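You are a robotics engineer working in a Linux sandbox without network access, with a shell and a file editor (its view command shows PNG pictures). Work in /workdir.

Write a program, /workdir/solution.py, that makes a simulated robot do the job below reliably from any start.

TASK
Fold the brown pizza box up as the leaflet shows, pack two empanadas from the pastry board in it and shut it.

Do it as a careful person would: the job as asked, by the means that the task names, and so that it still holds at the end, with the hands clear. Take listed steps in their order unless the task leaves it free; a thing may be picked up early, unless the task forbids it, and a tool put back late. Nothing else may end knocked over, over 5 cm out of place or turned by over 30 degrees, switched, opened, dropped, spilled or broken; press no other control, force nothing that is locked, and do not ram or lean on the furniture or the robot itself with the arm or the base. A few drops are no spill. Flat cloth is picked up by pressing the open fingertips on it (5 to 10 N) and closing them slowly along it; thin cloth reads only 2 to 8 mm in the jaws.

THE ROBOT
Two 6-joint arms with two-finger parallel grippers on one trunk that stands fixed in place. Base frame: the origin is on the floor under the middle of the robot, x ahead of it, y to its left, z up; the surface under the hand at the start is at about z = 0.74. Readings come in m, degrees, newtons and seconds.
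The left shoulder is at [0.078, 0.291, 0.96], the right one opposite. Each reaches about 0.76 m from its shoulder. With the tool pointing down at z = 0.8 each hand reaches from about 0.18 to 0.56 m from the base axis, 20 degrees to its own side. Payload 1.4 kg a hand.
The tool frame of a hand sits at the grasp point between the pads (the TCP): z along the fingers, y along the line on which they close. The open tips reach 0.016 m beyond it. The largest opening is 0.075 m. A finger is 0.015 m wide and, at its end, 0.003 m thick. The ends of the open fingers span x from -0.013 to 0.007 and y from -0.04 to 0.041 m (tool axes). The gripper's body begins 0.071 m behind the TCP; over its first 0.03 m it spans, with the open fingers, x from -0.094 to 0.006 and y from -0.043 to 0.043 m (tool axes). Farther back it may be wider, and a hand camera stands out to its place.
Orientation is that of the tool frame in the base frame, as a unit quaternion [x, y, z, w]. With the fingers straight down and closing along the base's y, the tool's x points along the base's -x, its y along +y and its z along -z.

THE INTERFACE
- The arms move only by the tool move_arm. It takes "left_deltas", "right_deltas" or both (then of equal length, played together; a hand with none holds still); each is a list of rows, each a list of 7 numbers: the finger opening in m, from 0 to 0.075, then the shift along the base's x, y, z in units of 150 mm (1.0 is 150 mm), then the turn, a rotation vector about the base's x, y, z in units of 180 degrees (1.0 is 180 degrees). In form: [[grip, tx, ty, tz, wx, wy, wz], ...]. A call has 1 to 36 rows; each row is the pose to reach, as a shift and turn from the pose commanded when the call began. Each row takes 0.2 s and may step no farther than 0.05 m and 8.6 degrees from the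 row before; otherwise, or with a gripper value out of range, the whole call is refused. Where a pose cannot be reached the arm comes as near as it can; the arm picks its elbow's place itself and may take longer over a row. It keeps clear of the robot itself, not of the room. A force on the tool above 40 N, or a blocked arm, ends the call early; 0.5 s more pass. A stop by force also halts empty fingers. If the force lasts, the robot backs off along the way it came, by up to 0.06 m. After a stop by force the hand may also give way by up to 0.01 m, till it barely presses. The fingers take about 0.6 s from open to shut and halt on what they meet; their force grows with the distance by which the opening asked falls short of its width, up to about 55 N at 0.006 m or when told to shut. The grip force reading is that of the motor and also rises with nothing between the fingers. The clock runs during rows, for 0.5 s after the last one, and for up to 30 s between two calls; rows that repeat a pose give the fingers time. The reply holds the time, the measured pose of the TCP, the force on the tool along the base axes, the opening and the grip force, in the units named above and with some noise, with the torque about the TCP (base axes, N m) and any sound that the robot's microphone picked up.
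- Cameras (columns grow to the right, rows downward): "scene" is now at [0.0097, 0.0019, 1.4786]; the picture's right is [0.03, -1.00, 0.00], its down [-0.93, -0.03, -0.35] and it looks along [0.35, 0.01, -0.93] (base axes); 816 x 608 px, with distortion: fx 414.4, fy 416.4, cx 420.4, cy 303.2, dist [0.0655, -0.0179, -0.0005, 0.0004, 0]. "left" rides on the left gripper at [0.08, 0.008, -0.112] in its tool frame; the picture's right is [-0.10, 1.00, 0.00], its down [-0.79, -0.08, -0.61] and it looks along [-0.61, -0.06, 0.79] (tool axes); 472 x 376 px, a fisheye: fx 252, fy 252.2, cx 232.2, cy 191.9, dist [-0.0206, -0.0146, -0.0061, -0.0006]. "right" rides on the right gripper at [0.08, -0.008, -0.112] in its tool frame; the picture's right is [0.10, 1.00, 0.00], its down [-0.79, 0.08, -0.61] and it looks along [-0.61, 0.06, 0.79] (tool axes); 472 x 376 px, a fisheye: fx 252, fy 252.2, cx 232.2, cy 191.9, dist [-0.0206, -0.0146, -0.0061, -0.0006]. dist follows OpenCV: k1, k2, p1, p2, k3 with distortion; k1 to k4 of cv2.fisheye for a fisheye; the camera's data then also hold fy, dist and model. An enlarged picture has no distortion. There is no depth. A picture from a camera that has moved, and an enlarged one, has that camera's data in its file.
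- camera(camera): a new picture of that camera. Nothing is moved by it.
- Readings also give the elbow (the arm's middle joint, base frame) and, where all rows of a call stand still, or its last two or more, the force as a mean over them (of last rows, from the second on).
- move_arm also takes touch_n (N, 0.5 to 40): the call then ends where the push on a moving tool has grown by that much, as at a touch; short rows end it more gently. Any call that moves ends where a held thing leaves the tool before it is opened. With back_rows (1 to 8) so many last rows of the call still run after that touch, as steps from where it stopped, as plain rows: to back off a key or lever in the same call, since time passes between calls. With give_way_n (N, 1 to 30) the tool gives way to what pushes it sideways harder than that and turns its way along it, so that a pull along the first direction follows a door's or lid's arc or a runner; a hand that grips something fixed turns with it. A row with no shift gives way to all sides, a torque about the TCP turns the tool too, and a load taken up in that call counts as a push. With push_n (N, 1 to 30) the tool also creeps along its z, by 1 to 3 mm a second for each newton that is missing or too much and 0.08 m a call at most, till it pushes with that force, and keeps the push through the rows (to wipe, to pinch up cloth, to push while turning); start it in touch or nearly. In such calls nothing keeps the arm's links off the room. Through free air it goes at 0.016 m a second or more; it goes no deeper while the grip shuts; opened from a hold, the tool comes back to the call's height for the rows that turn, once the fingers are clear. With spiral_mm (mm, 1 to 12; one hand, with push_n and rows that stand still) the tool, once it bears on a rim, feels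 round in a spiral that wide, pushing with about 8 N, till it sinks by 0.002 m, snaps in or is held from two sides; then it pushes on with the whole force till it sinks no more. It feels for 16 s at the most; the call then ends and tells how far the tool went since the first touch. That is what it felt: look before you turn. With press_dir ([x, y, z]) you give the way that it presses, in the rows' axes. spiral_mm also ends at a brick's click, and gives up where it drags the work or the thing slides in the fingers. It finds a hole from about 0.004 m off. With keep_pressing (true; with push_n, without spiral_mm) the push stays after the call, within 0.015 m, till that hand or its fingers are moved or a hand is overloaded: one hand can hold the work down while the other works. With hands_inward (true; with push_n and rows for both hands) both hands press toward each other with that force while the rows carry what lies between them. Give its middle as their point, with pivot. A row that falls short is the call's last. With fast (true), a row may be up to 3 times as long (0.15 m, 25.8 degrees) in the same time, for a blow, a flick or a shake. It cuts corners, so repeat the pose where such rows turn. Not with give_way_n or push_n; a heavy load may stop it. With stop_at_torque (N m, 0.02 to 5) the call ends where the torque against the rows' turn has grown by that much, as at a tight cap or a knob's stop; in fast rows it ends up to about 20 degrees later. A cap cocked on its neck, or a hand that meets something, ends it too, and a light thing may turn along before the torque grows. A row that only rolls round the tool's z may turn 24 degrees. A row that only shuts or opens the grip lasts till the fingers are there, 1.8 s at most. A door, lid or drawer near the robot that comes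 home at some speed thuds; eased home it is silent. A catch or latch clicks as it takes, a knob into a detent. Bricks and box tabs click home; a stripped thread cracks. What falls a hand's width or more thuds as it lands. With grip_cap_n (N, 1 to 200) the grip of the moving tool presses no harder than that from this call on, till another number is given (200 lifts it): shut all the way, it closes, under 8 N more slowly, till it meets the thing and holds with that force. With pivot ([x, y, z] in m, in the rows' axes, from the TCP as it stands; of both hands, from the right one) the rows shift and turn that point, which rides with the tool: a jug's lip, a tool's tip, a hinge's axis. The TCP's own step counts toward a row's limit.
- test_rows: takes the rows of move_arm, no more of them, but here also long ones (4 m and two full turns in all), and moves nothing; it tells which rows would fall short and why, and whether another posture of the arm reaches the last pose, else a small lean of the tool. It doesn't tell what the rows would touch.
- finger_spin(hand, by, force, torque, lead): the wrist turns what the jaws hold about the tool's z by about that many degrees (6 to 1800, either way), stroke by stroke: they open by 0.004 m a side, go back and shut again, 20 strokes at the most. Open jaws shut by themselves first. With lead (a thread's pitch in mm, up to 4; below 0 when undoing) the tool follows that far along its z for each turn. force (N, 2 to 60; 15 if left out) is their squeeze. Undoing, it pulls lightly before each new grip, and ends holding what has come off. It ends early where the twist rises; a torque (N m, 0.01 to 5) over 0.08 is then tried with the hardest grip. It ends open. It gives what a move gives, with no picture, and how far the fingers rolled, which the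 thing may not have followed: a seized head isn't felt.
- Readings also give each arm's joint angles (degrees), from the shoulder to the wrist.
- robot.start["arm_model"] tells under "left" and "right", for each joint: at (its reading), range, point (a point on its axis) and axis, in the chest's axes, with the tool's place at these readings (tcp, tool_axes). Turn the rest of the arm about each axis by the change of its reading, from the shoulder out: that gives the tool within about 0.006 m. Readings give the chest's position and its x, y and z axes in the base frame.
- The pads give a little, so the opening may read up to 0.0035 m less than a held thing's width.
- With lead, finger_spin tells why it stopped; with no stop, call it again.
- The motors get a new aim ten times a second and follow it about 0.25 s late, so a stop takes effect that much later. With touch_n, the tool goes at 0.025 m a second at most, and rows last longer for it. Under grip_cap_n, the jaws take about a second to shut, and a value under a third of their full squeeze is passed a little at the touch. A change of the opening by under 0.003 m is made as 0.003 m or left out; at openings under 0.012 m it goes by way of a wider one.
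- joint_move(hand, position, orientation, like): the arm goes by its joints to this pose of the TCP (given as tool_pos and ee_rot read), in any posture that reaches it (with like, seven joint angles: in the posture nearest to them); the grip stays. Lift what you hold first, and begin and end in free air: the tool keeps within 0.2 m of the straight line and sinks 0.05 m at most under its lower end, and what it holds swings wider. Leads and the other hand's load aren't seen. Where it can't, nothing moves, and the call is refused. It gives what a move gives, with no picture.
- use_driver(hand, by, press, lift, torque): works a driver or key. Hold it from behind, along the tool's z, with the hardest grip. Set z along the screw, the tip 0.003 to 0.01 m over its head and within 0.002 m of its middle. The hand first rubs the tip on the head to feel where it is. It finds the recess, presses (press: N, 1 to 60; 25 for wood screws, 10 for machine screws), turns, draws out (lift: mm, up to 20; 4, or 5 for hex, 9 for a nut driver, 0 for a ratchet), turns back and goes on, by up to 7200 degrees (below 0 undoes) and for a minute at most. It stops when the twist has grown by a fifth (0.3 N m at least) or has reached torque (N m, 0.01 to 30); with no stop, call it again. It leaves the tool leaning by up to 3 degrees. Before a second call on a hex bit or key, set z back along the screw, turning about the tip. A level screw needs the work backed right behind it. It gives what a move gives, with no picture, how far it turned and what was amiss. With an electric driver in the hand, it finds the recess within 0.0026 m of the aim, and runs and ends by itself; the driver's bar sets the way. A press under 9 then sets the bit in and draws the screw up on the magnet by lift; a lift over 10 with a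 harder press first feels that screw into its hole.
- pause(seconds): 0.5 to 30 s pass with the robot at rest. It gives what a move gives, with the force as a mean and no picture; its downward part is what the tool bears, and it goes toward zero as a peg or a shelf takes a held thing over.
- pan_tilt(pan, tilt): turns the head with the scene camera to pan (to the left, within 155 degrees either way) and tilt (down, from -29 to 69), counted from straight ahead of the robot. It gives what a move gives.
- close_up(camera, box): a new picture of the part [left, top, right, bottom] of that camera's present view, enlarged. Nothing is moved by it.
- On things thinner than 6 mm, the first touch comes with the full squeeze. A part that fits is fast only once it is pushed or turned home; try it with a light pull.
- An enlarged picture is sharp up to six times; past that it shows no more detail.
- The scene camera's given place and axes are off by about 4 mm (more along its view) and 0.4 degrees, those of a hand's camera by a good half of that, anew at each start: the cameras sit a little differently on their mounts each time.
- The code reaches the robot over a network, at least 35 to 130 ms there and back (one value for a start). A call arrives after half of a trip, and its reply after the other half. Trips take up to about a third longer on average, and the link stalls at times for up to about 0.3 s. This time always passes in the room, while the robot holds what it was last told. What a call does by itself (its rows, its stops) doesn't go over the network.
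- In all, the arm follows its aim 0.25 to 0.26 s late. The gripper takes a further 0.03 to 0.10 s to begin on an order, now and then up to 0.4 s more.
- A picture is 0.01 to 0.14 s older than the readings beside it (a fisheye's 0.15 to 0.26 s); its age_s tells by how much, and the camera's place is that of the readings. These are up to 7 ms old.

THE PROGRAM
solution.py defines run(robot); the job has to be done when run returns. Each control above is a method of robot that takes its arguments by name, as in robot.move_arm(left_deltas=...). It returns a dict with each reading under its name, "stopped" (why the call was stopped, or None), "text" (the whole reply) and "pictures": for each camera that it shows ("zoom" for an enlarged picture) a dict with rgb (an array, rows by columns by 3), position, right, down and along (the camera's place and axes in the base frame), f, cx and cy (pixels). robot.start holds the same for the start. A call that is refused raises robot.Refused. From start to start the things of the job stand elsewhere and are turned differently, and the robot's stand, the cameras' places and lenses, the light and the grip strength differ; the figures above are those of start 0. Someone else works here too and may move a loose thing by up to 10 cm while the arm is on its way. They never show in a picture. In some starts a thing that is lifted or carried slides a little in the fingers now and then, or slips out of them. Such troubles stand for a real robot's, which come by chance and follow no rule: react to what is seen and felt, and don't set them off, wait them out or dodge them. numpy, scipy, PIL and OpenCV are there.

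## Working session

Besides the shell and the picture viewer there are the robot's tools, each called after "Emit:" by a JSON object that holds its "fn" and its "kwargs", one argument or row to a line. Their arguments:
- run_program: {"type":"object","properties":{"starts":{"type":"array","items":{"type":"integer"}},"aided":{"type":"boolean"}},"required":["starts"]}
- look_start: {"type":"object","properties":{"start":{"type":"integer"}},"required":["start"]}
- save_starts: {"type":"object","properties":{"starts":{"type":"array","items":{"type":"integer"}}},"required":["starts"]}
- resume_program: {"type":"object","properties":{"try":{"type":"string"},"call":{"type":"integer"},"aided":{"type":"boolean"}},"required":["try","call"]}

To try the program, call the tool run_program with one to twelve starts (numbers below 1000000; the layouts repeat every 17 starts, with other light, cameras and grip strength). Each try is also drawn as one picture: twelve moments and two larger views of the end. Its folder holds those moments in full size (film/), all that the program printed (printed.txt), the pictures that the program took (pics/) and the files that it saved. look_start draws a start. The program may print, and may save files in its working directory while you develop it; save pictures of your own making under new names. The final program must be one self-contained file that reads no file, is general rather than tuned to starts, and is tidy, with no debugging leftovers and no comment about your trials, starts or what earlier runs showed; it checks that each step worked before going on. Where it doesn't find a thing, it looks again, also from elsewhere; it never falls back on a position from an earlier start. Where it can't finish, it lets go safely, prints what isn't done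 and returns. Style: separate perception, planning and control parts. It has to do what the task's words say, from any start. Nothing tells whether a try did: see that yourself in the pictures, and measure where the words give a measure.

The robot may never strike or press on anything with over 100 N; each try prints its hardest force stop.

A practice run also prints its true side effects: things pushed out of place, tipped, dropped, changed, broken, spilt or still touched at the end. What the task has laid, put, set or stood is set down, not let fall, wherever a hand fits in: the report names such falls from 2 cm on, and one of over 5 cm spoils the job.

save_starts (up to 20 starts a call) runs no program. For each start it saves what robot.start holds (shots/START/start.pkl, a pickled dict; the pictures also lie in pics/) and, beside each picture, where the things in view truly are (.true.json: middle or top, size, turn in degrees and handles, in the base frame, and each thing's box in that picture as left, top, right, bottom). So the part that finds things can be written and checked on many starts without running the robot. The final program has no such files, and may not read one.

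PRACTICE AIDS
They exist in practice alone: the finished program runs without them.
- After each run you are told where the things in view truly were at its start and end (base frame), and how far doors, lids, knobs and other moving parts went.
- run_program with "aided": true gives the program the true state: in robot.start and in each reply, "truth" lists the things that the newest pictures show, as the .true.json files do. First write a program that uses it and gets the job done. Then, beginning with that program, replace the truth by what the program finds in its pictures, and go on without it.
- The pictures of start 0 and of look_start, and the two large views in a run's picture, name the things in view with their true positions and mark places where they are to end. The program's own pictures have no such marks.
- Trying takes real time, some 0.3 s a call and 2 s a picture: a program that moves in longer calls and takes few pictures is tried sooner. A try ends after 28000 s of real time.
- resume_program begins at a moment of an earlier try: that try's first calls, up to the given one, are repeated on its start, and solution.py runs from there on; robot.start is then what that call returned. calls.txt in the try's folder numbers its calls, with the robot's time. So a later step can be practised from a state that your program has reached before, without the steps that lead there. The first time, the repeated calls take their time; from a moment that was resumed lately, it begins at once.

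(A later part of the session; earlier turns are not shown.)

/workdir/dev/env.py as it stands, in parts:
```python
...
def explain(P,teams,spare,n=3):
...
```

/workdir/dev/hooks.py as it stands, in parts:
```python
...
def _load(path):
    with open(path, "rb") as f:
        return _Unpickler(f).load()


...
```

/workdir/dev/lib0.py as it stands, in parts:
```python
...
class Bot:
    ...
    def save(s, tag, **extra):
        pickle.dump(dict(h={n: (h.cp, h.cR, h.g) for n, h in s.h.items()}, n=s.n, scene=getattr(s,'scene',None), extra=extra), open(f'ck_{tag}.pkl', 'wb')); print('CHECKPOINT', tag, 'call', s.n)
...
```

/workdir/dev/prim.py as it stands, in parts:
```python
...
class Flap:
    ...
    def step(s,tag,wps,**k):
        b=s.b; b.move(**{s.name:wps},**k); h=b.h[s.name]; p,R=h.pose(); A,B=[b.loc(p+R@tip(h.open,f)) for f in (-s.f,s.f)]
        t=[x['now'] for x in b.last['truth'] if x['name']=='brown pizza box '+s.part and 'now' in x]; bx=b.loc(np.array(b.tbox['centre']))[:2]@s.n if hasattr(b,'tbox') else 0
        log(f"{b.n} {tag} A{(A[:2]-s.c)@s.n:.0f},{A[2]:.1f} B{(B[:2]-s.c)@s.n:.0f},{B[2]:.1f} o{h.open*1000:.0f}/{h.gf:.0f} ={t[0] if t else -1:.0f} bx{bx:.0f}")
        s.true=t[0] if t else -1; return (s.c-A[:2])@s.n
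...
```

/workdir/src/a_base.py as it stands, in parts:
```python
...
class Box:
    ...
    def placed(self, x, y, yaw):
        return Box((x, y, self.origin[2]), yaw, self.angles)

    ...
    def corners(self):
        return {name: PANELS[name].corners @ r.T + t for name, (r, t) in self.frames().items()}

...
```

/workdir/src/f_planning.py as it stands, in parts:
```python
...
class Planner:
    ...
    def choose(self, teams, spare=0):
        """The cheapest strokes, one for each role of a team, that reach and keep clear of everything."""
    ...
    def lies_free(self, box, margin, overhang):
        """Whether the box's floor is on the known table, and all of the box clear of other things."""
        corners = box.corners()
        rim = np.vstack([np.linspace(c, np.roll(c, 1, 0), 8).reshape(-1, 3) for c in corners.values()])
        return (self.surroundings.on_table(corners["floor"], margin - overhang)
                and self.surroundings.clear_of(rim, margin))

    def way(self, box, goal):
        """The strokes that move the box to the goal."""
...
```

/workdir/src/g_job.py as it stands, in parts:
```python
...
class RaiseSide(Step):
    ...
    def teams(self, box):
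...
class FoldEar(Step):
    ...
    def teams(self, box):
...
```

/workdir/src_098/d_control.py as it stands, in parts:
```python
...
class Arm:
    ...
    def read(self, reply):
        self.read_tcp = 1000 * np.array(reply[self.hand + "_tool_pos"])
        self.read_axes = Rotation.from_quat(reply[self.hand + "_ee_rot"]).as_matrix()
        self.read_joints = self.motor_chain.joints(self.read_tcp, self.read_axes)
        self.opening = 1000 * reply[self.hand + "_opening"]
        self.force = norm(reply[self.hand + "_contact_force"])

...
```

```bash
cd /workdir; cat src/f_planning.py; cat dev/env.py
```

```text
# ---------------------------------------------------------------------------------------
# Planning: how to hold the hands, how to get them there, and where the box has to lie
# ---------------------------------------------------------------------------------------

def stances(cameras, leans_u, leans_v):
    """All (camera, lean, cost); the first value of each list is the best one."""
    return [(camera, (u, v), abs(camera - cameras[0]) / 60 + np.hypot(u - leans_u[0], v - leans_v[0]) / 20)
            for camera in cameras for u in leans_u for v in leans_v if np.hypot(u, v) <= 46]


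def level_stances(cameras, leans):
    """Stances that keep both fingertips at one height: they lean toward the camera's side, or away."""
    return [(camera, lean * np.array(cos_sin(camera)), 0.3 * i + abs(lean - leans[0]) / 15)
            for i, camera in enumerate(cameras) for lean in leans]


def holders(hand, box, spots, force):
    sign = 1 if hand == "left" else -1
    cameras = (135, 90, 180, 240) if hand == "left" else (230, 120, 180, 270, 320)
    return [Hold(hand, box, camera, lean, cost + 0.3 * i, spot=spot, force=force) for i, spot in enumerate(spots)
            for camera, lean, cost in stances(cameras, (0, -20, 15), (10 * sign, 25 * sign))]


class Planner:
    """`spare` is 1 when planning ahead, for a box that may yet end up a little off, and else 0."""

    IDEAL = np.array([385, 90, 8])
    PLACES = np.array(list(itertools.product(range(250, 500, 15), range(-30, 241, 30), range(-25, 56, 10))))
    PARK = {"left": (260, 450, 980), "right": (260, -450, 980)}

    def __init__(self, arms):
        self.arms, self.surroundings = arms, None

    def shapes(self, stroke, spare):
        """The arm at each of the stroke's keys, as it will be and as it is commanded; None if one won't do."""
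        arm, keys = self.arms[stroke.hand], stroke.keys()
        aims, postures = [stroke.hover(), *keys] if type(stroke).hover is not Stroke.hover else keys, []
        for aim in aims:
            q = arm.chain.joints(aim.tcp, aim.axes)
            postures.append(q)
            if not (arm.allows(q, 4 + 2 * spare) and arm.allows(arm.pushing(q, aim.wrench), 2 + 2 * spare)):
                return None
        shapes = []
        for aim, q in zip(aims, postures):
            shape, asked = both = arm.shapes(q, aim.opening, aim.wrench)
            if (min(shape.trunk_gap + 8, asked.trunk_gap) < 8 * spare
                    or not self.surroundings.clear_of(shape.hand, 8 + 6 * spare, stroke.at_food)
                    or not self.surroundings.on_table(shape.hand, 5 * spare)
                    or (aim.box or stroke.box).distance(shape.above_tips, stroke.touches) < stroke.clearance):
                return None
            shapes.append(both)
        return shapes[-len(keys):]

    def choose(self, teams, spare=0):
        """The cheapest strokes, one for each role of a team, that reach and keep clear of everything."""
        shapes = lru_cache(None)(lambda stroke: self.shapes(stroke, spare))
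        teams = [team for team in teams if all(any(map(shapes, role)) for role in team)]
        choices = sorted((strokes for team in teams for strokes in itertools.product(*team)),
                         key=lambda strokes: sum(stroke.cost for stroke in strokes))
        best, widest = None, 10 + 4 * spare
        for strokes in itertools.islice((strokes for strokes in choices if all(map(shapes, strokes))), 400):
            if len(strokes) == 1:
                return strokes
            first, second = map(shapes, strokes)
            gap = np.inf
            for a, b in reversed(list(itertools.zip_longest(first, second, fillvalue=second[-1]))):
                gap = min(gap, *(p.gap(q) for p, q in zip(a, b)))
                if gap < widest:
                    break
            if gap >= 18:
                return strokes
            if gap > widest:
                best, widest = strokes, gap
        return best

    def route(self, hand, aim, box):
        """Goals that take a hand, which is already clear of the box, to an aim."""
        arm, still = self.arms[hand], self.arms[other(hand)]
        still = still.shapes(*still.goal)
        start, end = arm.goal[0], arm.chain.joints(aim.tcp, aim.axes)
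        if not arm.allows(end, 1.5):
            raise NoWay(f"the {hand} hand cannot reach")

        def moved(q, up=0, swing=0, back=0):
            linkage = arm.chain.linkage(q + swing * np.radians(25 if hand == "left" else -25) * np.eye(6)[0])
            return np.clip(arm.chain.joints(linkage.tcp + up * Z - back * X, linkage.axes),
                           *(arm.chain.limits + [0.1, -0.1]).T + arm.offsets)

        def room(q):
            shape, asked = arm.shapes(q, max(aim.opening, arm.opening))
            return np.array([min(shape.gap(still[0]), asked.gap(still[1])) - 20, box.distance(shape.hand) - 15,
                             min(shape.trunk_gap + 8, asked.trunk_gap),
                             shape.hand[:, 2].min() - box.origin[2] - 55,
                             -9 * sum(not self.surroundings.clear_of(shape.hand, margin)
                                      for margin in (8, 4) if self.surroundings)])

        middle, needed, best = (start + end) / 2, np.minimum(np.minimum(room(start), room(end)), 0), (-np.inf, None)
        for vias in ([], [moved(middle, 70)], [moved(end, 60)], [moved(start, 80), moved(end, 80)], [moved(end, 0, 1)],
                     [moved(start, 0, 1), moved(end, 0, 1)], [moved(start, 80, 1), moved(end, 80, 1)],
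                     [moved(start, 30, back=70)], [moved(end, 30, back=70)],
                     [moved(start, 80, back=90), moved(end, 80)], [moved(start, 80), moved(end, 80, back=90)],
                     [moved(start, 150), moved(end, 150)], [moved(start, 150, 1), moved(end, 150)]):
            path = []
            for a, b in zip([start, *vias], [*vias, end]):
                length = norm(arm.chain.linkage(b).tcp - arm.chain.linkage(a).tcp)
                rows = 1 + int(max(length / 36, np.abs(b - a).max() / 0.11))
                path += [a + t * (b - a) for t in (easing(rows) if b is end else np.arange(1, rows + 1) / rows)]
            best = max(best, (min((room(q) - needed).min() for q in path), path), key=lambda pair: pair[0])
            if best[0] > -3:
                break
        note("route", hand, round(best[0]), len(best[1])) if best[0] <= -3 else None
        if best[0] < -10:
            raise NoWay(f"no free way for the {hand} hand")
        return [(q, aim.opening, NO_WRENCH) for q in best[1]]

    def lies_free(self, box, margin, overhang):
        """Whether the box's floor is on the known table, and all of the box clear of other things."""
        corners = box.corners()
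        rim = np.vstack([np.linspace(c, np.roll(c, 1, 0), 8).reshape(-1, 3) for c in corners.values()])
        return (self.surroundings.on_table(corners["floor"], margin - overhang)
                and self.surroundings.clear_of(rim, margin))

    def way(self, box, goal):
        """The strokes that move the box to the goal."""
        (x, y, yaw), (goal_x, goal_y, goal_yaw) = box.place, goal.place
        for via in ([], [box.placed(goal_x, goal_y, yaw)], [box.placed(x, y, goal_yaw)], [box.placed(x, goal_y, yaw)]):
            way = [box, *via, goal]
            if all(self.lies_free(box.placed(*a.place + t * (b.place - a.place)), 0, overhang=25)
                   for a, b in zip(way, way[1:]) for t in (0.25, 0.5, 0.75, 1)):
                strokes = self.choose(self.movers(box, way[1:]))
                if strokes:
                    return strokes
        return None

    def movers(self, box, way):
        """A wall that stands is a handle; else two hands press on panels that lie flat."""
        tows = []
        if box.angles["inner wall"] > 80:
            tows += [Tow("right", box, *stance, way=way, spot=(0, FrontWall.MIDDLE), touches=FrontWall.touches)
                     for stance in level_stances((180,), (10, 0, 22, 32))]
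        for side, sign in SIDES.items():
            sag = 90 - box.angles[side + " side"]
            if sag < 22:
                tows += [Tow(hand, box, camera, lean + (sign * sag, 0), cost + 1, way=way,
                             spot=(sign * (HALF_U + 0.4 * sag), 0), touches=(side + " side",))
                         for hand, cameras in zip(HANDS, ((90, 270), (270, 90)))
                         for camera, lean, cost in level_stances(cameras, (0, 12, 25, -10))]
        teams = [(tows,)]
        for i, spots in enumerate([(170, -145), (170, -98), (98, -98), (160, -30), (35, -98), (200, 20)]):
            if (spots[0] < HALF_V or box.angles["back wall"] < 6) and (spots[1] > -HALF_V or box.angles["front wall"] < 6):
                teams.append([[Drag(hand, box, camera, lean, cost + 3 + i / 3, way=way, spot=(0, v), partner=(0, partner),
                                    shoulder=self.arms[hand].chain.base)
                               for camera, lean, cost in stances(180 - sign * np.array([90, 45, 0]), (0, 15),
                                                                 sign * np.array([15, 30]))]
                              for hand, sign, v, partner in zip(HANDS, (1, -1), spots, spots[::-1])])
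        return teams

    def relocation(self, box, needs):
        """The strokes that bring the box to where the longest run of the coming needs can be met.

        A need is a function that gives the teams for a box, and the creases' angles at that time.
        """
        weights = np.array([1, 0.7, 2.5])
        costs = (np.linalg.norm((self.PLACES - self.IDEAL) * weights, axis=1)
                 + 0.4 * np.linalg.norm((self.PLACES - box.place) * weights, axis=1))
        for spare, overhang, shortest in ((1, 0, 10), (0, 25, 10), (0, 25, 0)):
            best, most, patience = None, 0, 120
            for place in self.PLACES[np.argsort(costs)]:
                goal = box.placed(*place)

                def met(index):
                    teams, angles = needs[index]
                    state = goal.folded(angles)
                    return self.lies_free(state, 8 + 6 * spare, overhang) and self.choose(teams(state), spare)

                if box.way_to(goal) < shortest or not self.lies_free(goal, 8, overhang):
                    continue
                strokes = all(map(met, range(most, -1, -1))) and self.way(box, goal)
                if strokes:
                    best, most = strokes, next((i for i in range(most + 1, len(needs)) if not met(i)), len(needs))
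                patience -= bool(best)
                if most == len(needs) or not patience:
                    break
            if best:
                note("relocation", best, best[0].way[-1].place, "spare", spare, "serves", most, "of", len(needs))
                return best
        return None
import sys,os,pickle,json,time,numpy as np
sys.path.insert(0,'/workdir/dev'); import build
os.makedirs('/tmp/env',exist_ok=True); os.chdir('/tmp/env')
exec(compile(build.dev(dict(views=False)),'solution.py','exec'))
def start_of(st): return pickle.load(open(f'/workdir/shots/{st}/start.pkl','rb'))
class Free:
    def clear_of(s,*a): return True
    def on_table(s,*a): return True
def all_needs():
    needs,angles=[],{}
    for step in make_steps():
        needs+=[(step.what[:26]+f' {i}',step.teams,{**angles,**stage}) for i,stage in enumerate(step.stages)]
        angles={**angles,**step.result}
    return needs
def why(P,stroke,spare):
    arm,keys=P.arms[stroke.hand],stroke.keys(); out=[]
    aims=[stroke.hover(),*keys] if type(stroke).hover is not Stroke.hover else keys
    for i,aim in enumerate(aims):
        q=arm.chain.joints(aim.tcp,aim.axes); qp=arm.pushing(q,aim.wrench)
        for tag,qq,m in (('q',q,4+2*spare),('qp',qp,2+2*spare)):
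            room=np.degrees(np.minimum(qq-arm.chain.limits[:,0],arm.chain.limits[:,1]-qq))
            if room.min()<m: out.append(f'k{i}:{tag}j{room.argmin()}={room.min():.0f}')
        sh=Shape(arm.chain.linkage(q),aim.opening); sp=Shape(arm.chain.linkage(qp),aim.opening)
        if min(sh.trunk_gap,sp.trunk_gap)<8*spare: out.append(f'k{i}:shelf={min(sh.trunk_gap,sp.trunk_gap):.0f}')
        if not P.surroundings.clear_of(sh.hand,8+6*spare,stroke.at_food): out.append(f'k{i}:things')
        if not P.surroundings.on_table(sh.hand,5*spare): out.append(f'k{i}:offtable')
        b=aim.box or stroke.box
        if b.distance(sh.above_tips,stroke.touches)<0.8:
            out.append(f'k{i}:card '+','.join(f'{n}={b.distance(sh.above_tips,[m for m in PANELS if m!=n]):.1f}' for n in PANELS if n not in stroke.touches and b.distance(sh.above_tips,[m for m in PANELS if m!=n])<0.8))
    return out
def explain(P,teams,spare,n=3):
    for team in teams:
        ok=[]
        for role in team:
            role=sorted(role,key=lambda s:s.cost); good=[s for s in role if P.shapes(s,spare)]; ok.append(good)
            print('    role',type(role[0]).__name__,role[0].hand,len(good),'of',len(role))
            if not good:
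                for s in role[:n]: print('       ',s,why(P,s,spare))
        if len(ok)==2 and all(ok):
            res=[]
            for a in ok[0][:8]:
                for b in ok[1][:8]:
                    f,s=P.shapes(a,spare),P.shapes(b,spare)
                    g=[round(min(p.gap(q) for p,q in zip(x,y))) for x,y in itertools.zip_longest(f,s,fillvalue=s[-1])]; res.append((min(g),g,a,b))
            print('       best gap',max(res,key=lambda r:r[0]))
import glob
from PIL import Image, ImageDraw
def load_view(path):
    d=_load(path); v=d['view']; run=os.path.dirname(os.path.dirname(path))
    calls=[int(l.split()[0]) for l in open(run+'/calls.txt') if 'camera' in l or 'close_up' in l]
    fs=sorted((f for f in glob.glob(f"{run}/pics/*.png") if '/000_' not in f),key=lambda f:int(os.path.basename(f).split('_')[0]))
    v.rgb=np.array(Image.open(fs[calls.index(d['n'])]).convert('RGB')) if v.rgb is None else cv2.imdecode(v.rgb,1)
    bits,shape=v.hidden; v.hidden=np.unpackbits(bits)[:shape[0]*shape[1]].reshape(shape); return d
def views(pattern,tag=''):
    for p in sorted(glob.glob(f'/workdir/runs/{pattern}/views/*.pkl')):
        d=_load(p)
        if d['tag'].startswith(tag): d=load_view(p); d['path']=p; d['name']=p.split('/')[3][4:]+':'+str(d['n']); yield d
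def bright(rgb):
    a=rgb.astype(float); g=min(2.5,max(1,235/np.percentile(a,99))); return (255*np.clip(a*g/255,0,1)**0.85).astype('u1')
def overlay(view,box,colour=(0,255,0),img=None,k=1):
    if img is None:
        img=bright(view.rgb); img[view.hidden>0]=img[view.hidden>0]*0.7+(0,0,60); img=cv2.resize(img,None,fx=k,fy=k,interpolation=cv2.INTER_CUBIC)
    for c in box.corners().values():
        rim=np.vstack([np.linspace(a,b,5) for a,b in zip(c,np.roll(c,-1,0))])
        cv2.polylines(img,[np.round(((view.project(rim)+.5)*k-.5)*8).astype(np.int32)],True,colour,1,cv2.LINE_AA,shift=3)
    return img
def sheet(imgs,cols,W,path='/workdir/pics/s.png'):
    H=int(W*imgs[0][1].shape[0]/imgs[0][1].shape[1]); S=Image.new('RGB',(W*cols,H*((len(imgs)+cols-1)//cols)))
    for i,(name,im) in enumerate(imgs):
        im=Image.fromarray(np.ascontiguousarray(im)); k=min(W/im.width,H/im.height); im=im.resize((int(im.width*k),int(im.height*k)),Image.LANCZOS)
        ImageDraw.Draw(im).text((3,3),str(name),fill='yellow'); S.paste(im,(i%cols*W,i//cols*H))
    S.save(path)
```

```bash
cd /workdir; grep -n "^class \|^def " src/e_strokes.py; sed -n '/^class Stroke/,/^class Peer/p;/^class Place/,/^class LidPush/p' src/e_strokes.py
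```

```text
7:def leaning(lean):
12:class Stroke:
69:class Peer(Stroke):
76:class Hold(Stroke):
91:class Drag(Stroke):
145:class Tow(Stroke):
163:class FlapStroke(Stroke):
186:class Pinch(FlapStroke):
216:class FirstLift(Pinch):
250:class Curl(Pinch):
307:class Sweep(FlapStroke):
385:class EarFold(Stroke):
418:class Straighten(FlapStroke):
434:class FrontWall(Stroke):
572:class RaiseLid(Stroke):
601:class SetWing(RaiseLid):
615:class Carrying(Stroke):
626:class Place(Carrying):
646:class Fetch(Carrying):
700:class Rake(Fetch):
722:class LidPush(Stroke):
778:class Tuck(Stroke):
class Stroke:
    """What one hand does, held with its camera at a bearing from u and its top leaning toward (u, v).

    `keys` are the poses by which the planner judges it; the hand is brought to `hover` before `run`.
    """

    touches = ()        # the panels that the fingers may meet above their tips
    at_food = False
    clearance = 0.8     # from the other panels

    def __init__(self, hand, box, camera, lean, cost, **details):
        self.hand, self.box, self.camera, self.lean, self.cost = hand, box, camera, np.array(lean, float), cost
        self.__dict__.update(details)

    @property
    def stance(self):
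        return type(self), self.hand, round(self.camera / 20), *np.round(self.lean / 8)

    def hover(self):
        return self.keys()[0]

    def axes(self, tilt=(0, 0)):
        return self.box.axes @ leaning(tilt) @ leaning(self.lean) @ turn(Z, self.camera - 180) @ DOWN

    def tip(self, axes, opening, finger):
        """From the TCP to the end of the finger that lies toward `finger` (u, v), or to between the two."""
        side = 0 if finger is None else np.sign(self.box.axes[:, :2] @ finger @ axes[:, 1])
        return axes @ (TIP + side * opening / 2 * Y)

    def at(self, place, opening=0.0, finger=None, force=(0, 0, 0), rows=0, tilt=(0, 0), grip=None, folds=None,
           torque=(0, 0, 0)):
        """The aim that has that fingertip at a place on the box and pushing with `force`."""
        axes = self.axes(tilt)
        tip, force = self.tip(axes, opening, finger), self.box.axes @ force
        return Aim(self.box.point(place) - tip, axes, opening if grip is None else grip,
                   np.r_[force, cross(tip, force) + self.box.axes @ torque], rows, folds and self.box.folded(folds))

    def bearable(self, bot, wanted):
        """As much of that downward press as the hand, which already presses a little, can keep up."""
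        arm = bot.arms[self.hand]
        return np.clip(LASTING_FORCE - arm.force - arm.aim.wrench[2], wanted - 6, wanted)

    def where(self, bot, finger=None):
        arm = bot.arms[self.hand]
        pose = arm.pose
        return self.box.local(pose.tcp + self.tip(pose.axes, arm.opening, finger))

    def go(self, bot, *aims, **options):
        kept = bot.move({self.hand: aims}, **options)
        note_move(bot, self)
        return kept

    def rise(self, bot, by, **options):
        arm = bot.arms[self.hand]
        self.go(bot, Aim(arm.aim.tcp + arm.headroom(by) * Z, arm.aim.axes, arm.aim.opening), **options)


class Peer(Stroke):
class Place(Carrying):
    """Sets the empanada down along the box, at `spot`."""

    def over(self, up, opening, rows=0):
        return self.at((*self.spot, CARD + self.tips_up + up), opening, rows=rows)

    def hover(self):
        return self.over(self.CARRY - CARD, SHUT)

    def keys(self):
        return [self.over(self.CARRY, 56), self.over(0, 56)]

    def run(self, bot):
        if not self.go(bot, self.over(5, SHUT), speed=80):
            raise Setback("the empanada slipped")
        bot.settle(self.hand)
        self.go(bot, self.over(0, SHUT, 2), self.over(0, 56, 5))
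        self.go(bot, self.over(self.CARRY, 56), speed=80, cap=NO_CAP)


class Fetch(Carrying):
    """Takes an empanada gently and carries it to where `place` begins; its bearing counts in the room."""

    at_food = True
    WAIST = 39      # fingers that are closer than this have slid up the empanada

    def around(self, up, opening, rows=0):
        axes = leaning(self.lean) @ turn(Z, self.camera - 180) @ DOWN
        return Aim(np.r_[self.empanada.middle, self.empanada.foot + self.tips_up + up] - axes @ TIP, axes, opening,
                   rows=rows)

    @property
    def wide(self):
        return 62 if self.box.holds(self.empanada.middle) else WIDEST

    def lifted(self):
        return self.around(self.box.origin[2] + self.CARRY - self.empanada.foot, SHUT)

    def keys(self):
        start, end = self.lifted(), self.place.hover()
        rotation = to_rotvec(end.axes @ start.axes.T)
        return [self.around(65, self.wide), self.around(0, self.wide),
                *(Aim(start.tcp + t * (end.tcp - start.tcp), from_rotvec(t * rotation) @ start.axes, 44)
                  for t in (0, 0.2, 0.4, 0.6, 0.8)), *self.place.keys()]

    def aim_at(self, empanada):
        self.empanada, self.camera = empanada, self.camera + wrap(2 * (empanada.yaw - self.camera)) / 2
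        self.lean = turn(Z, self.camera)[:2, :2] @ self.grasp

    def holds(self, bot, least=28):
        arm = bot.arms[self.hand]
        return arm.aim.opening == SHUT and least < arm.opening < 62

    def run(self, bot):
        self.go(bot, self.around(36, self.wide))
        bot.settle(self.hand)
        self.go(bot, self.around(0, self.wide), speed=80)
        bot.settle(self.hand, 2)
        self.go(bot, self.around(0, SHUT, 12), cap=3)
        if not self.holds(bot, self.WAIST):
            self.let_go(bot)
            raise Setback("the empanada is not well in the fingers")
        for aim, speed, least in ((self.lifted(), 80, self.WAIST), (self.place.hover(), 120, 28)):
            if not (self.go(bot, aim, speed=speed, cap=4) and self.holds(bot, least)):
                raise Setback("the empanada slipped")

    def put_back(self, bot):
        if self.go(bot, self.lifted(), self.around(1, SHUT), speed=100):
            self.let_go(bot)

    def let_go(self, bot):
        self.go(bot, self.around(0, self.wide, 4), self.around(65, self.wide))


class Rake(Fetch):
    """Draws an empanada that lies too far off by `way` toward the camera's side, with two fingers behind it."""

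    place = None

    def behind(self, drawn, up):
        aim = self.around(up, 36)
        return replace(aim, tcp=aim.tcp + (drawn - 46) * np.r_[cos_sin(self.camera), 0])

    def keys(self):
        return [self.behind(0, 65), self.behind(0, 2), self.behind(self.way + 20, 2), self.behind(self.way, 4),
                self.behind(self.way, 65)]

    def aim_at(self, empanada):
        self.empanada = empanada

    def run(self, bot):
        self.go(bot, self.behind(0, 20))
        bot.settle(self.hand, 2)
        self.go(bot, *self.keys()[1:], speed=50)


class LidPush(Stroke):
```

```bash
cd /workdir; cat src/d_eyes.py; ls runs/101_start99 | head -50; grep -n "relocation\|STEP\|SETBACK\|strokes" runs/101_start99/log.txt | cut -c1-220 | head -50
```

```text
class Outcome(NamedTuple):
    """A state that the box may be in."""

    angles: dict        # the creases that have changed, as they are likely to be
    ranges: dict        # the creases to measure, with their least and most angle
    credit: float = 0   # how much better another state has to match to be believed


class Eyes:
    """Takes pictures with the robot masked out, through cameras that have been put right."""

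    SHELF = np.array([(x, y, 900.0) for x in (-100, 160) for y in np.linspace(-430, 430, 9)])
    LOAD = np.array([(x, y, z - 0.4 * x) for x in (-55, 60) for y in (-28, 28) for z in (-14, 20)])

    def __init__(self, bot):
        self.bot = bot
        self.last_whole = None
        self.forget()

    def forget(self):
        self.head_motion, self.table_edges, self.card_tan, self.drawings = (np.eye(3), np.zeros(3)), None, None, []

    def scene(self, middle=None, radius=None):
        """The whole view, or the part that shows `radius` to either side of `middle`."""
        if middle is None:
            view = self.last_whole = View(self.bot.call("camera", camera="scene")["pictures"]["scene"])
        else:
            whole = self.last_whole.moved(*self.head_motion)
            size = np.array(whole.hidden.shape[::-1])
            half = radius * whole.focal[0] / ((middle - whole.origin) @ whole.axes[2]) * size / size[0]
            centre = np.clip(whole.project(middle), half, size - half)
            part = np.r_[centre - half, centre + half].astype(int).tolist()
            view = View(self.bot.call("close_up", camera="scene", box=part)["pictures"]["zoom"])
        view = view.moved(*self.head_motion)
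        view.card_tan = self.card_tan
        view.hide([self.SHELF, *self.drawings] + [solid for arm in self.bot.arms.values() for solid in arm.shape.solids()], 3)
        return view

    def around(self, *boxes):
        rim = np.vstack([corners for box in boxes for corners in box.corners().values()])
        return self.scene((rim.min(0) + rim.max(0)) / 2, max(np.ptp(rim[:, 1]) / 2, np.ptp(rim[:, 0]) / 1.5) + 50)

    def hand(self, hand, loaded=False):
        picture, arm = self.bot.call("camera", camera=hand)["pictures"][hand], self.bot.arms[hand]
        view, pose = View(picture).moved(*arm.camera_motion()), arm.pose
        load = [self.LOAD @ pose.axes.T + pose.tcp] if loaded else []
        view.hide(arm.shape.solids()[:3] + self.bot.arms[other(hand)].shape.solids() + load, 7)
        return view

    def find_blank(self, table):
        """Finds the flat blank anywhere in view and the table's edges, and puts the scene camera right."""
        self.forget()
        whole = self.scene()
        box = search_box(whole, Box((400, 100, table), 0), range(-180, 180, 5))
        box = fit_box([BoxMatch(whole, box)], box)
        view = self.around(box)
        note_view(self, "blank", view, box)
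        match = BoxMatch(view, box)
        box = fit_box([match], box)
        *motion, agreeing = sight_blank(view, box, find_table_edges(whole, box)[0])
        note("blank", box.place, match.agreement(box), agreeing, np.degrees(to_rotvec(motion[0])) * 10)
        if min(match.agreement(box)) < 0.7 or agreeing < 120:
            return None
        self.head_motion, self.card_tan = motion, match.card_tan
        self.table_edges = find_table_edges(whole.moved(*motion), box)
        note("edges", self.table_edges)
        return box

    def box_from_above(self, box, outcomes):
        for _ in range(3):
            view = self.around(*(box.folded(outcome.angles) for outcome in outcomes))
            match = BoxMatch(view, box)
            note_view(self, "scene", view, box, outcomes[0].ranges, outcomes[-1].angles)
            fits = [(fit_box([match], box.folded(angles), ranges), credit) for angles, ranges, credit in outcomes]
            fitted, _ = max(fits, key=lambda fit: match.score(fit[0]) + fit[1])
            if match.agreement(fitted)[0] > 0.85 and norm(fitted.origin - box.origin) < 25:
                return fitted
            note("lost", match.agreement(fitted), fitted.place - box.place)
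            box = search_box(self.scene(), fitted, np.arange(-45, 46, 5) + box.yaw, within=170)
        raise Setback("the box is not seen")

    def box_from_hand(self, hand, box, watch, loaded):
        view = self.hand(hand, loaded)
        match = BoxMatch(view, box)
        note_view(self, hand, view, box, watch, {})
        fitted = fit_box([match], box, watch)
        if match.agreement(fitted)[0] < 0.85 or box.way_to(fitted) > 22:
            note("lost", match.agreement(fitted), fitted.place - box.place)
            raise Setback("the box is not where it was")
        return fitted

    def sight_hand(self, hand, box):
        """One sighting for `Arm.calibrate`, or none if too little of the blank's outline is found."""
        arm, view = self.bot.arms[hand], self.hand(hand)
        note_view(self, "sight " + hand, view, box)
        aimed = aim_at_blank(view, box, self.table_edges[0])
        *motion, agreeing = sight_blank(aimed, box, self.table_edges[0])
        seen, (rotation, shift) = aimed.moved(*motion), arm.camera_motion()
        turned = seen.axes.T @ view.axes
        note("sighting", hand, agreeing, np.degrees(to_rotvec(turned)), seen.origin - view.origin)
        tcp = seen.origin + turned @ (rotation @ arm.read_tcp + shift - view.origin)
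        return [(arm.joints - arm.offsets, tcp, turned @ rotation @ arm.read_axes)] if agreeing > 60 else []

    def table(self, box):
        """The empanadas, and the map of all that stands around the box."""
        self.drawings = []
        view = self.scene()
        note_view(self, "whole", view, box, {}, {})
        found = find_empanadas(view, box.origin[2] + BOARD_HEIGHT)
        surroundings = Surroundings(view, box, found, *self.table_edges)
        self.drawings = surroundings.drawings
        return self.empanadas(view, box, surroundings, found), surroundings

    def empanadas(self, view, box, surroundings, found=None):
        """The empanadas in a view, each at the height of what it lies on."""
        table = box.origin[2]
        found = found or find_empanadas(view, table + BOARD_HEIGHT)
        for empanada in found:
            if not surroundings.on_board(empanada.middle):
                foot = table + CARD * box.holds(empanada.middle)
                empanada.middle += (empanada.middle - view.origin[:2]) * (empanada.foot - foot) / (view.origin[2] - foot)
                empanada.foot = foot
        note_food(found)
        return found

    def empanada_under(self, hand, empanada):
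        view = self.hand(hand)
        note_view(self, "pick", view, None, empanada, {})
        match = EmpanadaMatch(view, empanada.foot, empanada.middle)
        found = match.best
        note_food([found])
        if not match.gold or norm(found.middle - empanada.middle) > 26 or abs(wrap(2 * (found.yaw - empanada.yaw))) > 56:
            raise Setback("the empanada is not where it was")
        return found
calls.txt
ck_129.pkl
ck_147.pkl
ck_198.pkl
ck_214.pkl
ck_267.pkl
ck_294.pkl
ck_321.pkl
ck_348.pkl
ck_352.pkl
ck_356.pkl
ck_360.pkl
film
film.png
log.txt
pics
printed.txt
solution.py
views
5:7 3s relocation (Drag(left, 90, [ 0. 15.]), Drag(right, 270, [  0. -15.])) [460. 150.  15.] spare 1 serves 5 of 21
40:129 180s STEP raise the far side box [465.2 154.2  10.5]  TRUE  |465,153,10
41:129 180s strokes (FirstLift(left, 270, [-0. -0.]),)
49:147 210s STEP raise the far side box [469.2 155.7  10.9] FBE=-0 FS=8 TRUE FS=9 |468,154,11
50:147 210s strokes (Sweep(left, 270, [ 0. 30.]), Hold(right, 230, [-20. -25.]))
71:198 268s STEP raise the near side box [468.2 156.2  11.6] FBE=-8 FFE=-13 FS=88 TRUE FBE=-9 FFE=-14 FS=86 |467,155,11
72:198 268s strokes (FirstLift(left, 90, [0. 0.]),)
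80:214 294s STEP raise the near side box [463.2 152.9  11.1] FBE=-8 FFE=-13 FS=88 NFE=-0 NS=13 TRUE FBE=-9 FFE=-14 FS=86 NS=14 |462,151,11
81:214 294s strokes (Sweep(right, 270, [ -6. -30.]), Hold(left, 135, [ 0. 10.]))
103:267 347s STEP fold the near back ear in box [463.4 152.9  11.3] FBE=-8 FFE=-13 FS=88 NBE=-24 NFE=-25 NS=85 TRUE FBE=-9 FFE=-14 FS=86 NBE=-24 NFE=-24 NS=86 |463,151,11
104:267 347s strokes (EarFold(left, 250, [0. 0.]), Hold(right, 230, [-20. -25.]))
113:294 388s STEP fold the near front ear in box [463.7 152.9  11.3] FBE=-8 FFE=-13 FS=88 NBE=90 NFE=-25 NS=80 TRUE FBE=-9 FFE=-14 FS=86 NBE=87 NFE=-24 NS=80 |463,151,11
114:294 388s strokes (EarFold(right, 110, [-9.  0.]), Hold(left, 135, [ 0. 10.]))
123:321 424s STEP fold the far back ear in box [463.7 152.7  11.3] FBE=-8 FFE=-13 FS=88 NBE=90 NFE=92 NS=80 TRUE FBE=-9 FFE=-14 FS=86 NBE=87 NFE=90 NS=81 |463,151,11
124:321 424s strokes (EarFold(left, 270, [ 0. 12.]), Hold(right, 230, [-20. -25.]))
133:348 465s STEP fold the far front ear in box [463.7 152.9  11.3] FBE=90 FFE=-13 FS=80 NBE=90 NFE=92 NS=80 TRUE FBE=89 FFE=-14 FS=78 NBE=87 NFE=90 NS=81 |463,151,11
136:350 465s SETBACK fold the far front ear in no place for the box
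140:352 465s STEP fold the far front ear in box [463.7 152.7  11.3] FBE=90 FFE=-13 FS=80 NBE=90 NFE=92 NS=80 TRUE FBE=89 FFE=-14 FS=78 NBE=87 NFE=90 NS=81 |463,151,11
143:354 465s SETBACK fold the far front ear in no place for the box
147:356 465s STEP fold the far front ear in box [463.7 152.7  11.3] FBE=90 FFE=-14 FS=80 NBE=90 NFE=92 NS=80 TRUE FBE=89 FFE=-14 FS=78 NBE=87 NFE=90 NS=81 |463,151,11
150:358 465s SETBACK fold the far front ear in no place for the box
154:360 465s STEP fold the far front ear in box [463.4 152.9  11.3] FBE=90 FFE=-14 FS=80 NBE=90 NFE=92 NS=80 TRUE FBE=89 FFE=-14 FS=78 NBE=87 NFE=90 NS=81 |463,151,11
157:362 465s SETBACK fold the far front ear in no place for the box
```

```bash
cd /workdir; sed -n '/^def _load/,/^def /p' dev/hooks.py; grep -n "ck_" dev/hooks.py; sed -n '/^class Hold/,/^class FlapStroke/p;/^class EarFold/,/^class Straighten/p' src/e_strokes.py; sed -n '/^class Surroundings/,$p' src/b_perception.py
```

```text
def _load(path):
    with open(path, "rb") as f:
        return _Unpickler(f).load()


class _Stop(BaseException):
    pass


def note_step(job, step):
104:        _dump((job, {k: v for k, v in _S.items() if k not in ("robot", "job")}), f"ck_{_S['n']}.pkl")
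146:        _dump((self, {k: v for k, v in _S.items() if k not in ("robot", "job")}), f"ck_{_S['n']}.pkl")
class Hold(Stroke):
    """Presses the box down at a spot with the shut fingers."""

    clearance = 4

    def hover(self):
        return self.at((*self.spot, 80))

    def keys(self):
        return [self.at((*self.spot, CARD), force=(0, 0, -self.force), rows=3)]

    def run(self, bot):
        self.go(bot, self.at((*self.spot, 11)), self.at((*self.spot, CARD), rows=2), *self.keys())


class Drag(Stroke):
    """One of the two hands that slide the box through the places of `way` under their shut fingers."""

    SLIDING = 0.45      # the card's friction on the table
    level = CARD        # the card's height as this hand feels it

    def on(self, box, up=0, force=(0, 0, 0), rows=0):
        """The hand leans toward its shoulder as far as it must to reach."""
        reach = box.local(self.shoulder)[:2] - self.spot
        toward = reach / norm(reach)
        lean = self.lean + toward * max(0, (norm(reach) - 470) / 4.3 - self.lean @ toward)
        aim = Stroke(self.hand, box, self.camera, lean, 0).at((*self.spot, self.level + up), force=force @ box.axes, rows=rows)
        return replace(aim, box=box)

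    def force(self, box, goal):
        """This hand's press, harder if it has the longer way, and its share of the friction under the two panels."""
        spots = np.array([(*self.spot, 0), (*self.partner, 0)])
        feet = np.vstack([spots + 85 * X, spots - 85 * X])
        ways = goal.point(feet) - box.point(feet)
        lengths = np.linalg.norm(ways[:2] + ways[2:], axis=1) + 0.1
        presses = 6 + 8 * lengths / lengths.max()
        frictions = self.SLIDING / 2 * ways * (np.tile(presses, 2) / np.maximum(np.linalg.norm(ways, axis=1), 1))[:, None]
        torque = np.cross(box.point(feet) - box.point(spots.mean(0)), frictions).sum(0)
        apart = box.axes @ (spots[0] - spots[1])
        return frictions.sum(0) / 2 + cross(torque, apart) / norm(apart) ** 2 - presses[0] * Z

    def keys(self):
        way = [self.box, *self.way]
        return [self.on(self.box, 72), *(self.on(box, force=self.force(*leg)) for leg in zip(way, way[1:]) for box in leg),
                self.on(way[-1], 72)]

    def toward(self, box, goal):
        steps = [box.placed(*place) for place in np.linspace(box.place, goal.place, 2 + int(box.way_to(goal) / 14))]
        aims = [self.on(b, force=self.force(a, b), rows=1) for a, b in zip(steps, steps[1:])]
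        return [self.on(box, force=self.force(*steps[:2]), rows=2), *aims]

    def felt_box(self, bot, partner):
        (a, b), (felt_a, felt_b) = (self.spot, partner.spot), (self.where(bot)[:2], partner.where(bot)[:2])
        turned = np.angle(complex(*(felt_a - felt_b)) / complex(*(a - b)), deg=True)
        origin = (felt_a + felt_b) / 2 - turn(Z, turned)[:2, :2] @ (a + b) / 2
        return self.box.placed(*self.box.point((*origin, 0))[:2], self.box.yaw + turned)

    def run(self, bot, partner):
        both, box = (self, partner), self.box
        bot.move({drag.hand: [drag.on(box, 20), drag.on(box, rows=3), drag.on(box, force=-13 * Z, rows=3)] for drag in both})
        for drag in both:
            drag.spot, drag.level = drag.where(bot)[:2], drag.where(bot)[2]
        for goal in self.way:
            bot.move({drag.hand: drag.toward(box, goal) for drag in both})
            box, self.level, partner.level = self.felt_box(bot, partner), self.where(bot)[2], partner.where(bot)[2]
            note("   drag", goal.place, box.place, round(self.level), round(partner.level), _place(), self.spot, partner.spot)
        bot.move({drag.hand: [drag.on(box, force=-6 * Z, rows=3), drag.on(box, 1, rows=2), drag.on(box, 72)] for drag in both})


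class Tow(Stroke):
    """Takes the box by the wall that stands at `spot` through the places of `way`."""

    def on_wall(self, box, z, opening, rows=0):
        aim = Stroke(self.hand, box, self.camera, self.lean, 0).at((*self.spot, z), opening, rows=rows)
        return replace(aim, box=box)

    def keys(self):
        return [self.on_wall(self.box, 85, 30), *(self.on_wall(box, 24, 30) for box in (self.box, *self.way)),
                self.on_wall(self.way[-1], 85, 30)]

    def run(self, bot):
        self.go(bot, self.on_wall(self.box, 24, 30))
        self.go(bot, self.on_wall(self.box, 24, SHUT, 8), cap=12)
        self.go(bot, *(self.on_wall(box, 24, SHUT) for box in self.way), speed=80, spin=15)
        self.go(bot, self.on_wall(self.way[-1], 24, 30, 4), self.on_wall(self.way[-1], 85, 30), cap=NO_CAP)


class FlapStroke(Stroke):
class EarFold(Stroke):
    """The shut fingers swing an ear in, low at its foot, and on till it nearly lies along its side.

    The hand turns along with the ear, by at most `swivel` to either side of its bearing.
    """

    def __init__(self, *stance, side, end, swivel):
        super().__init__(*stance)
        self.side, self.ear, self.swivel = side + " side", f"{side} {end} ear", swivel
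        self.signs = np.array([SIDES[side], 1 if end == "back" else -1])
        self.first = min(self.box.angles[self.ear] - 18, 50)

    def behind(self, angle, z=11, scoop=14, rows=2):
        c, s = cos_sin(angle)
        along, onward = self.signs * (-s, c), self.signs * (-c, -s)
        place = self.signs * (HALF_U, SIDE_V) + (PANELS[self.ear].length - 13) * along - 4 * onward
        camera = self.camera + np.clip(self.signs.prod() * (angle - 90), -self.swivel, self.swivel)
        return Stroke(self.hand, self.box, camera, self.lean, 0).at(
            (*place, z), force=(*onward * (angle > max(0, self.first)), 0), rows=rows, tilt=-scoop * onward,
            folds={self.ear: max(angle, self.first + 18) + 4, self.side: 88})

    def keys(self):
        return [self.behind(self.first, 85, 0, 0), *map(self.behind, (self.first, 20, 55, 90, 130, 168)),
                self.behind(65, 85, 0, 0)]

    def run(self, bot):
        self.go(bot, self.behind(self.first, rows=0))
        bot.settle(self.hand, 1)
        self.go(bot, *map(self.behind, np.linspace(self.first, 90, 7)[1:]))
        self.go(bot, *map(self.behind, np.linspace(90, 168, 5)[1:]))
        self.go(bot, *map(self.behind, (145, 120, 95, 75)), self.behind(65, 85, 0, 0))


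class Straighten(FlapStroke):
class Surroundings:
    """A map of how high things other than the box stand on the table, and of where the table is."""

    CELL = 4
    LEAN = 4.0      # a standing leaflet rises at most so many mm for each mm behind its foot

    def __init__(self, view, box, empanadas, nearest, leftmost):
        self.table, self.nearest, self.leftmost = box.origin[2], nearest, leftmost
        top = TopView(view, self.table, *WORKSPACE, self.CELL)
        self.low, self.size = top.low, np.array(top.seen.shape)
        (red, green, _), card = log_colours(top.rgb), top.shadow(box)
        on_card = (card > 0) & top.seen
        bare = (cv2.dilate(card, disc(10)) > cv2.dilate(card, disc(3))) & top.seen & (top.xy[..., 0] > nearest)
        bare &= green <= np.median(green[bare & (green <= np.median(green[on_card]))]) + 0.5
        light, redness = ((np.median(a[bare]) + np.median(a[on_card])) / 2 for a in (green, red - green))
        by_food = np.any([np.linalg.norm(top.xy - e.middle, axis=2) < 95 for e in empanadas], axis=0)
        pale = (green > light - 0.2 * by_food) & (red - green < np.minimum(
            redness, np.median((red - green)[on_card]) + 0.08) + 0.1 * by_food)
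        standing_out = cv2.morphologyEx(np.where(top.seen, green, 9).astype(np.float32), cv2.MORPH_TOPHAT, disc(14)) > 0.6
        things = ((pale | standing_out) & top.seen & (cv2.dilate(card, disc(2)) == 0)
                  & (top.xy[..., 0] > nearest + 8) & (top.xy[..., 1] < leftmost))
        things = cv2.morphologyEx(things.astype(np.uint8), cv2.MORPH_OPEN, disc(1))
        count, labels = cv2.connectedComponents(things)
        self.heights, (self.food, self.board) = np.zeros(labels.shape, np.float32), np.zeros((2, *labels.shape), bool)
        self.drawings = []      # the outlines of what looks like card on the leaflet
        like_card = (card_votes(tan(top.rgb), view.card_tan, top.seen) > 0) & (cv2.dilate(card, disc(3)) == 0)
        for label in range(1, count):
            blob = (labels == label).astype(np.uint8)
            area, hull = blob.sum() * self.CELL ** 2, blob.copy()
            cv2.fillConvexPoly(hull, cv2.convexHull(cv2.findNonZero(blob)), 1)
            food = any(hull[self.cells(e.middle[None])] for e in empanadas)
            if area > 40000 or (blob[:, -1].sum() > 20 and not food):
                behind_foot = np.cumsum(np.maximum.accumulate(blob, 1), 1) * self.CELL
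                self.heights = np.maximum(self.heights, np.minimum(behind_foot * self.LEAN, 285), dtype=np.float32)
                drawn = cv2.morphologyEx(hull & like_card, cv2.MORPH_OPEN, disc(2))
                self.drawings += [np.insert(self.low + self.CELL * outline[:, 0], 2, self.table, 1)
                                  for outline in cv2.findContours(drawn, cv2.RETR_EXTERNAL, cv2.CHAIN_APPROX_SIMPLE)[0]]
            elif area > 12000 or food:
                self.food |= hull > 0
                self.board |= (hull > 0) & (area > 12000)
            elif area > 400:
                self.heights = np.maximum(self.heights, blob * np.float32(110))
        self._padded = {}

    def padded(self, margin, at_food):
        if (margin, at_food) not in self._padded:
            heights = np.maximum(self.heights, self.food * np.float32(0 if at_food else BOARD_HEIGHT + EMPANADA_HEIGHT))
            self._padded[margin, at_food] = cv2.dilate(heights, disc(np.ceil(margin / self.CELL)))
        return self._padded[margin, at_food]

    def cells(self, points):
        index = np.round((points[:, :2] - self.low) / self.CELL).astype(int)[:, ::-1]
        return tuple(np.clip(index, 0, self.size - 1).T)

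    def clear_of(self, points, margin, at_food=False):
        heights = self.padded(margin, at_food)[self.cells(points)]
        return not np.any((heights > 0) & (points[:, 2] - self.table < heights + margin / 2))

    def on_board(self, place):
        return self.board[self.cells(place[None])][0]

    def on_table(self, points, margin):
        """Whether those of the points that lie at the table's height have the table under them."""
        low = points[points[:, 2] < self.table + 4]
        return bool(np.all((low[:, 0] > self.nearest + margin) & (low[:, 1] < self.leftmost - margin)))
```

View /workdir/runs/101_start99/film.png

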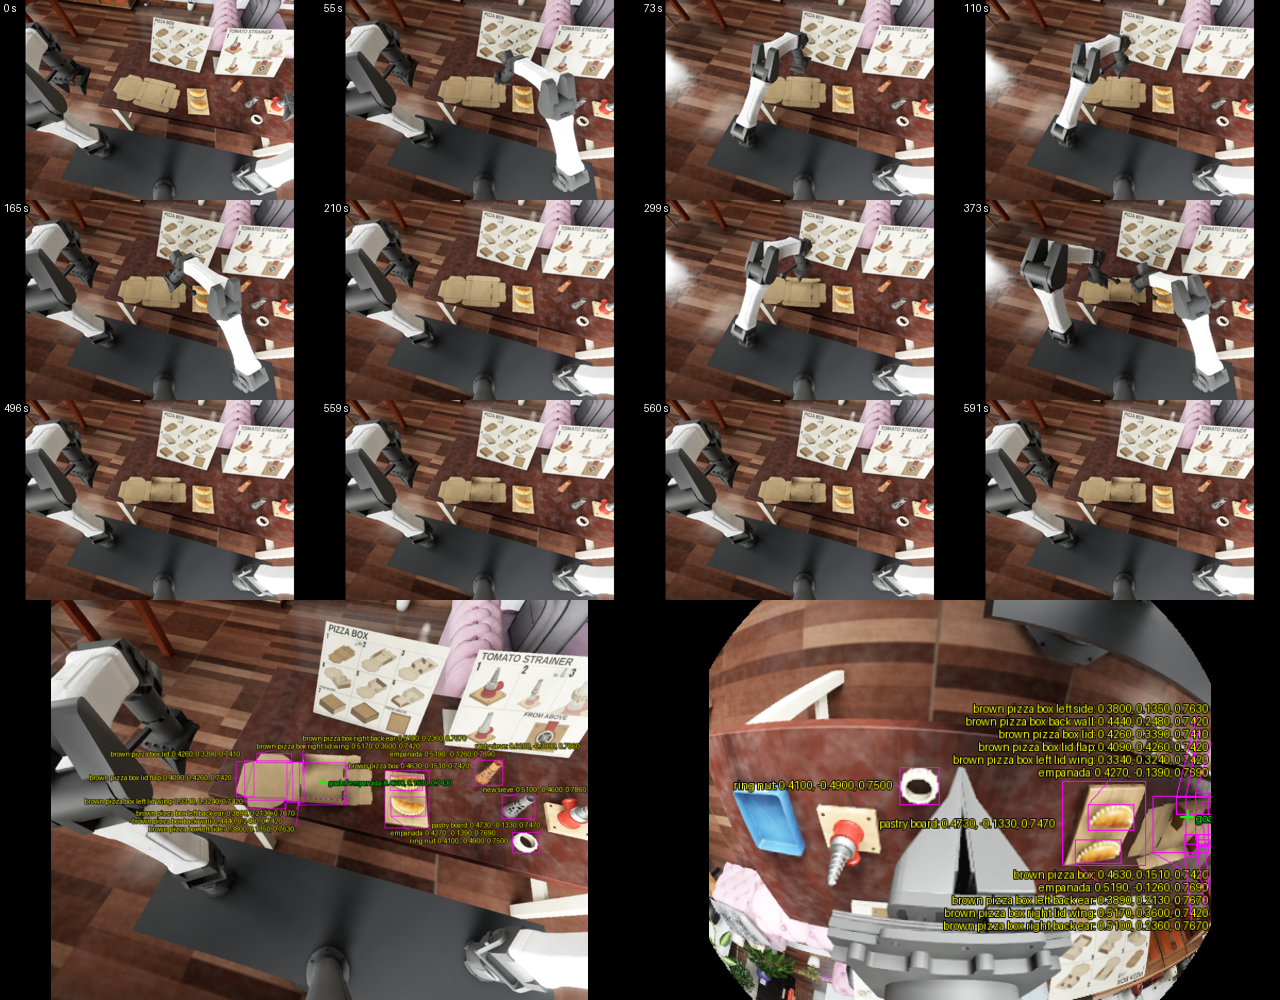

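```bash
cd /workdir; cat > /tmp/a99.py <<'EOF'
exec(open('/workdir/dev/env.py').read())
job,S=_load('/workdir/runs/101_start99/ck_352.pkl')
P=job.planner; box=job.box; step=job.steps[0]
print(step.what, box.place, P.surroundings.nearest, P.surroundings.leftmost)
explain(P,step.teams(box),0,4)
su=P.surroundings
img=np.dstack([np.clip(su.heights,0,255),su.food*200,su.board*200]).astype('u1')
for c in box.corners().values():
    cv2.polylines(img,[np.round((c[:,:2]-su.low)/4).astype(np.int32)],True,(255,255,255),1)
Image.fromarray(np.ascontiguousarray(cv2.resize(np.rot90(img)[:,::-1].copy(),None,fx=3,fy=3,interpolation=0))).save('/workdir/pics/s.png')
n=[0,0,0,0]
for place in P.PLACES:
    goal=box.placed(*place)
    if not P.lies_free(goal,8,25): continue
    n[0]+=1
    if not P.choose(step.teams(goal),0): continue
    n[1]+=1
    w=P.way(box,goal)
    print(place,w)
print(n)
EOF
python3 /tmp/a99.py 2>&1 | tail -50
```

```text
fold the far front ear in [463.7 152.7  11.3] 320.0 520.054755153858
    role EarFold left 0 of 60
        EarFold(left, 90, [0. 0.]) ['k0:qj2=-8', 'k0:qpj2=-8', 'k1:qj2=-8', 'k1:qpj2=-8', 'k2:qj2=-8', 'k2:qpj2=-8', 'k3:qj2=-8', 'k3:qpj2=-8', 'k4:qj2=-8', 'k4:qpj2=-8', 'k7:qj2=-8', 'k7:qpj2=-8']
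        EarFold(left, 110, [0. 0.]) ['k0:qj2=-8', 'k0:qpj2=-8', 'k1:qj2=-8', 'k1:qpj2=-8', 'k2:qj2=-8', 'k2:qpj2=-8', 'k3:qj2=-8', 'k3:qpj2=-8', 'k4:qj2=-8', 'k4:qpj2=-8', 'k5:qj2=2', 'k5:qpj2=2', 'k7:qj2=-8', 'k7:qpj2=-8']
        EarFold(left, 90, [6. 0.]) ['k0:qj2=-8', 'k0:qpj2=-8', 'k1:qj2=-8', 'k1:qpj2=-8', 'k2:qj3=-9', 'k2:qpj3=-10', 'k3:qj3=-9', 'k3:qpj3=-10', 'k4:qj2=-8', 'k4:qpj2=-8', 'k5:qj2=-8', 'k5:qpj2=-8', 'k7:qj2=-8', 'k7:qpj2=-8']
        EarFold(left, 90, [ 0. -8.]) ['k0:qj2=-8', 'k0:qpj2=-8', 'k1:qj2=-8', 'k1:qpj2=-8', 'k2:qj3=-9', 'k2:qpj3=-10', 'k3:qj3=-9', 'k3:qpj3=-11', 'k3:card near front ear=0.5', 'k4:qj2=-8', 'k4:qpj2=-8', 'k5:qj2=-8', 'k5:qpj2=-8', 'k7:qj2=-8', 'k7:qpj2=-8']
    role Hold right 18 of 60
    role EarFold right 0 of 60
        EarFold(right, 90, [0. 0.]) ['k0:qj2=-8', 'k0:qpj2=-8', 'k1:qj2=-8', 'k1:qpj2=-8', 'k1:things', 'k2:qj2=-8', 'k2:qpj2=-8', 'k2:things', 'k3:qj2=-8', 'k3:qpj2=-8', 'k4:qj2=-8', 'k4:qpj2=-8', 'k5:qj2=1', 'k5:qpj2=1', 'k6:qj2=-8', 'k6:qpj2=-8', 'k7:qj2=-8', 'k7:qpj2=-8']
        EarFold(right, 110, [0. 0.]) ['k0:qj2=-8', 'k0:qpj2=-8', 'k1:qj2=-8', 'k1:qpj2=-8', 'k1:things', 'k2:qj2=-8', 'k2:qpj2=-8', 'k2:things', 'k3:qj2=-8', 'k3:qpj2=-8', 'k3:things', 'k4:qj2=-8', 'k4:qpj2=-8', 'k5:qj2=-8', 'k5:qpj2=-8', 'k6:qj2=-8', 'k6:qpj2=-8', 'k7:qj2=-8', 'k7:qpj2=-8']
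        EarFold(right, 90, [6. 0.]) ['k0:qj2=-8', 'k0:qpj2=-8', 'k1:qj3=-11', 'k1:qpj3=-11', 'k1:things', 'k2:qj2=-8', 'k2:qpj3=-9', 'k2:things', 'k3:qj2=-8', 'k3:qpj2=-8', 'k3:things', 'k4:qj2=-8', 'k4:qpj2=-8', 'k5:qj2=-8', 'k5:qpj2=-8', 'k6:qj2=-8', 'k6:qpj2=-8', 'k7:qj2=-8', 'k7:qpj2=-8']
        EarFold(right, 90, [0. 8.]) ['k0:qj2=-8', 'k0:qpj2=-8', 'k1:qj3=-9', 'k1:qpj3=-9', 'k1:things', 'k2:qj2=-8', 'k2:qpj2=-8', 'k3:qj2=-8', 'k3:qpj2=-8', 'k4:qj2=-8', 'k4:qpj2=-8', 'k5:qj2=-8', 'k5:qpj2=-8', 'k6:qj2=-8', 'k6:qpj2=-8', 'k7:qj2=-8', 'k7:qpj2=-8']
    role Hold left 23 of 24
[145, 0, 0, 0]
```

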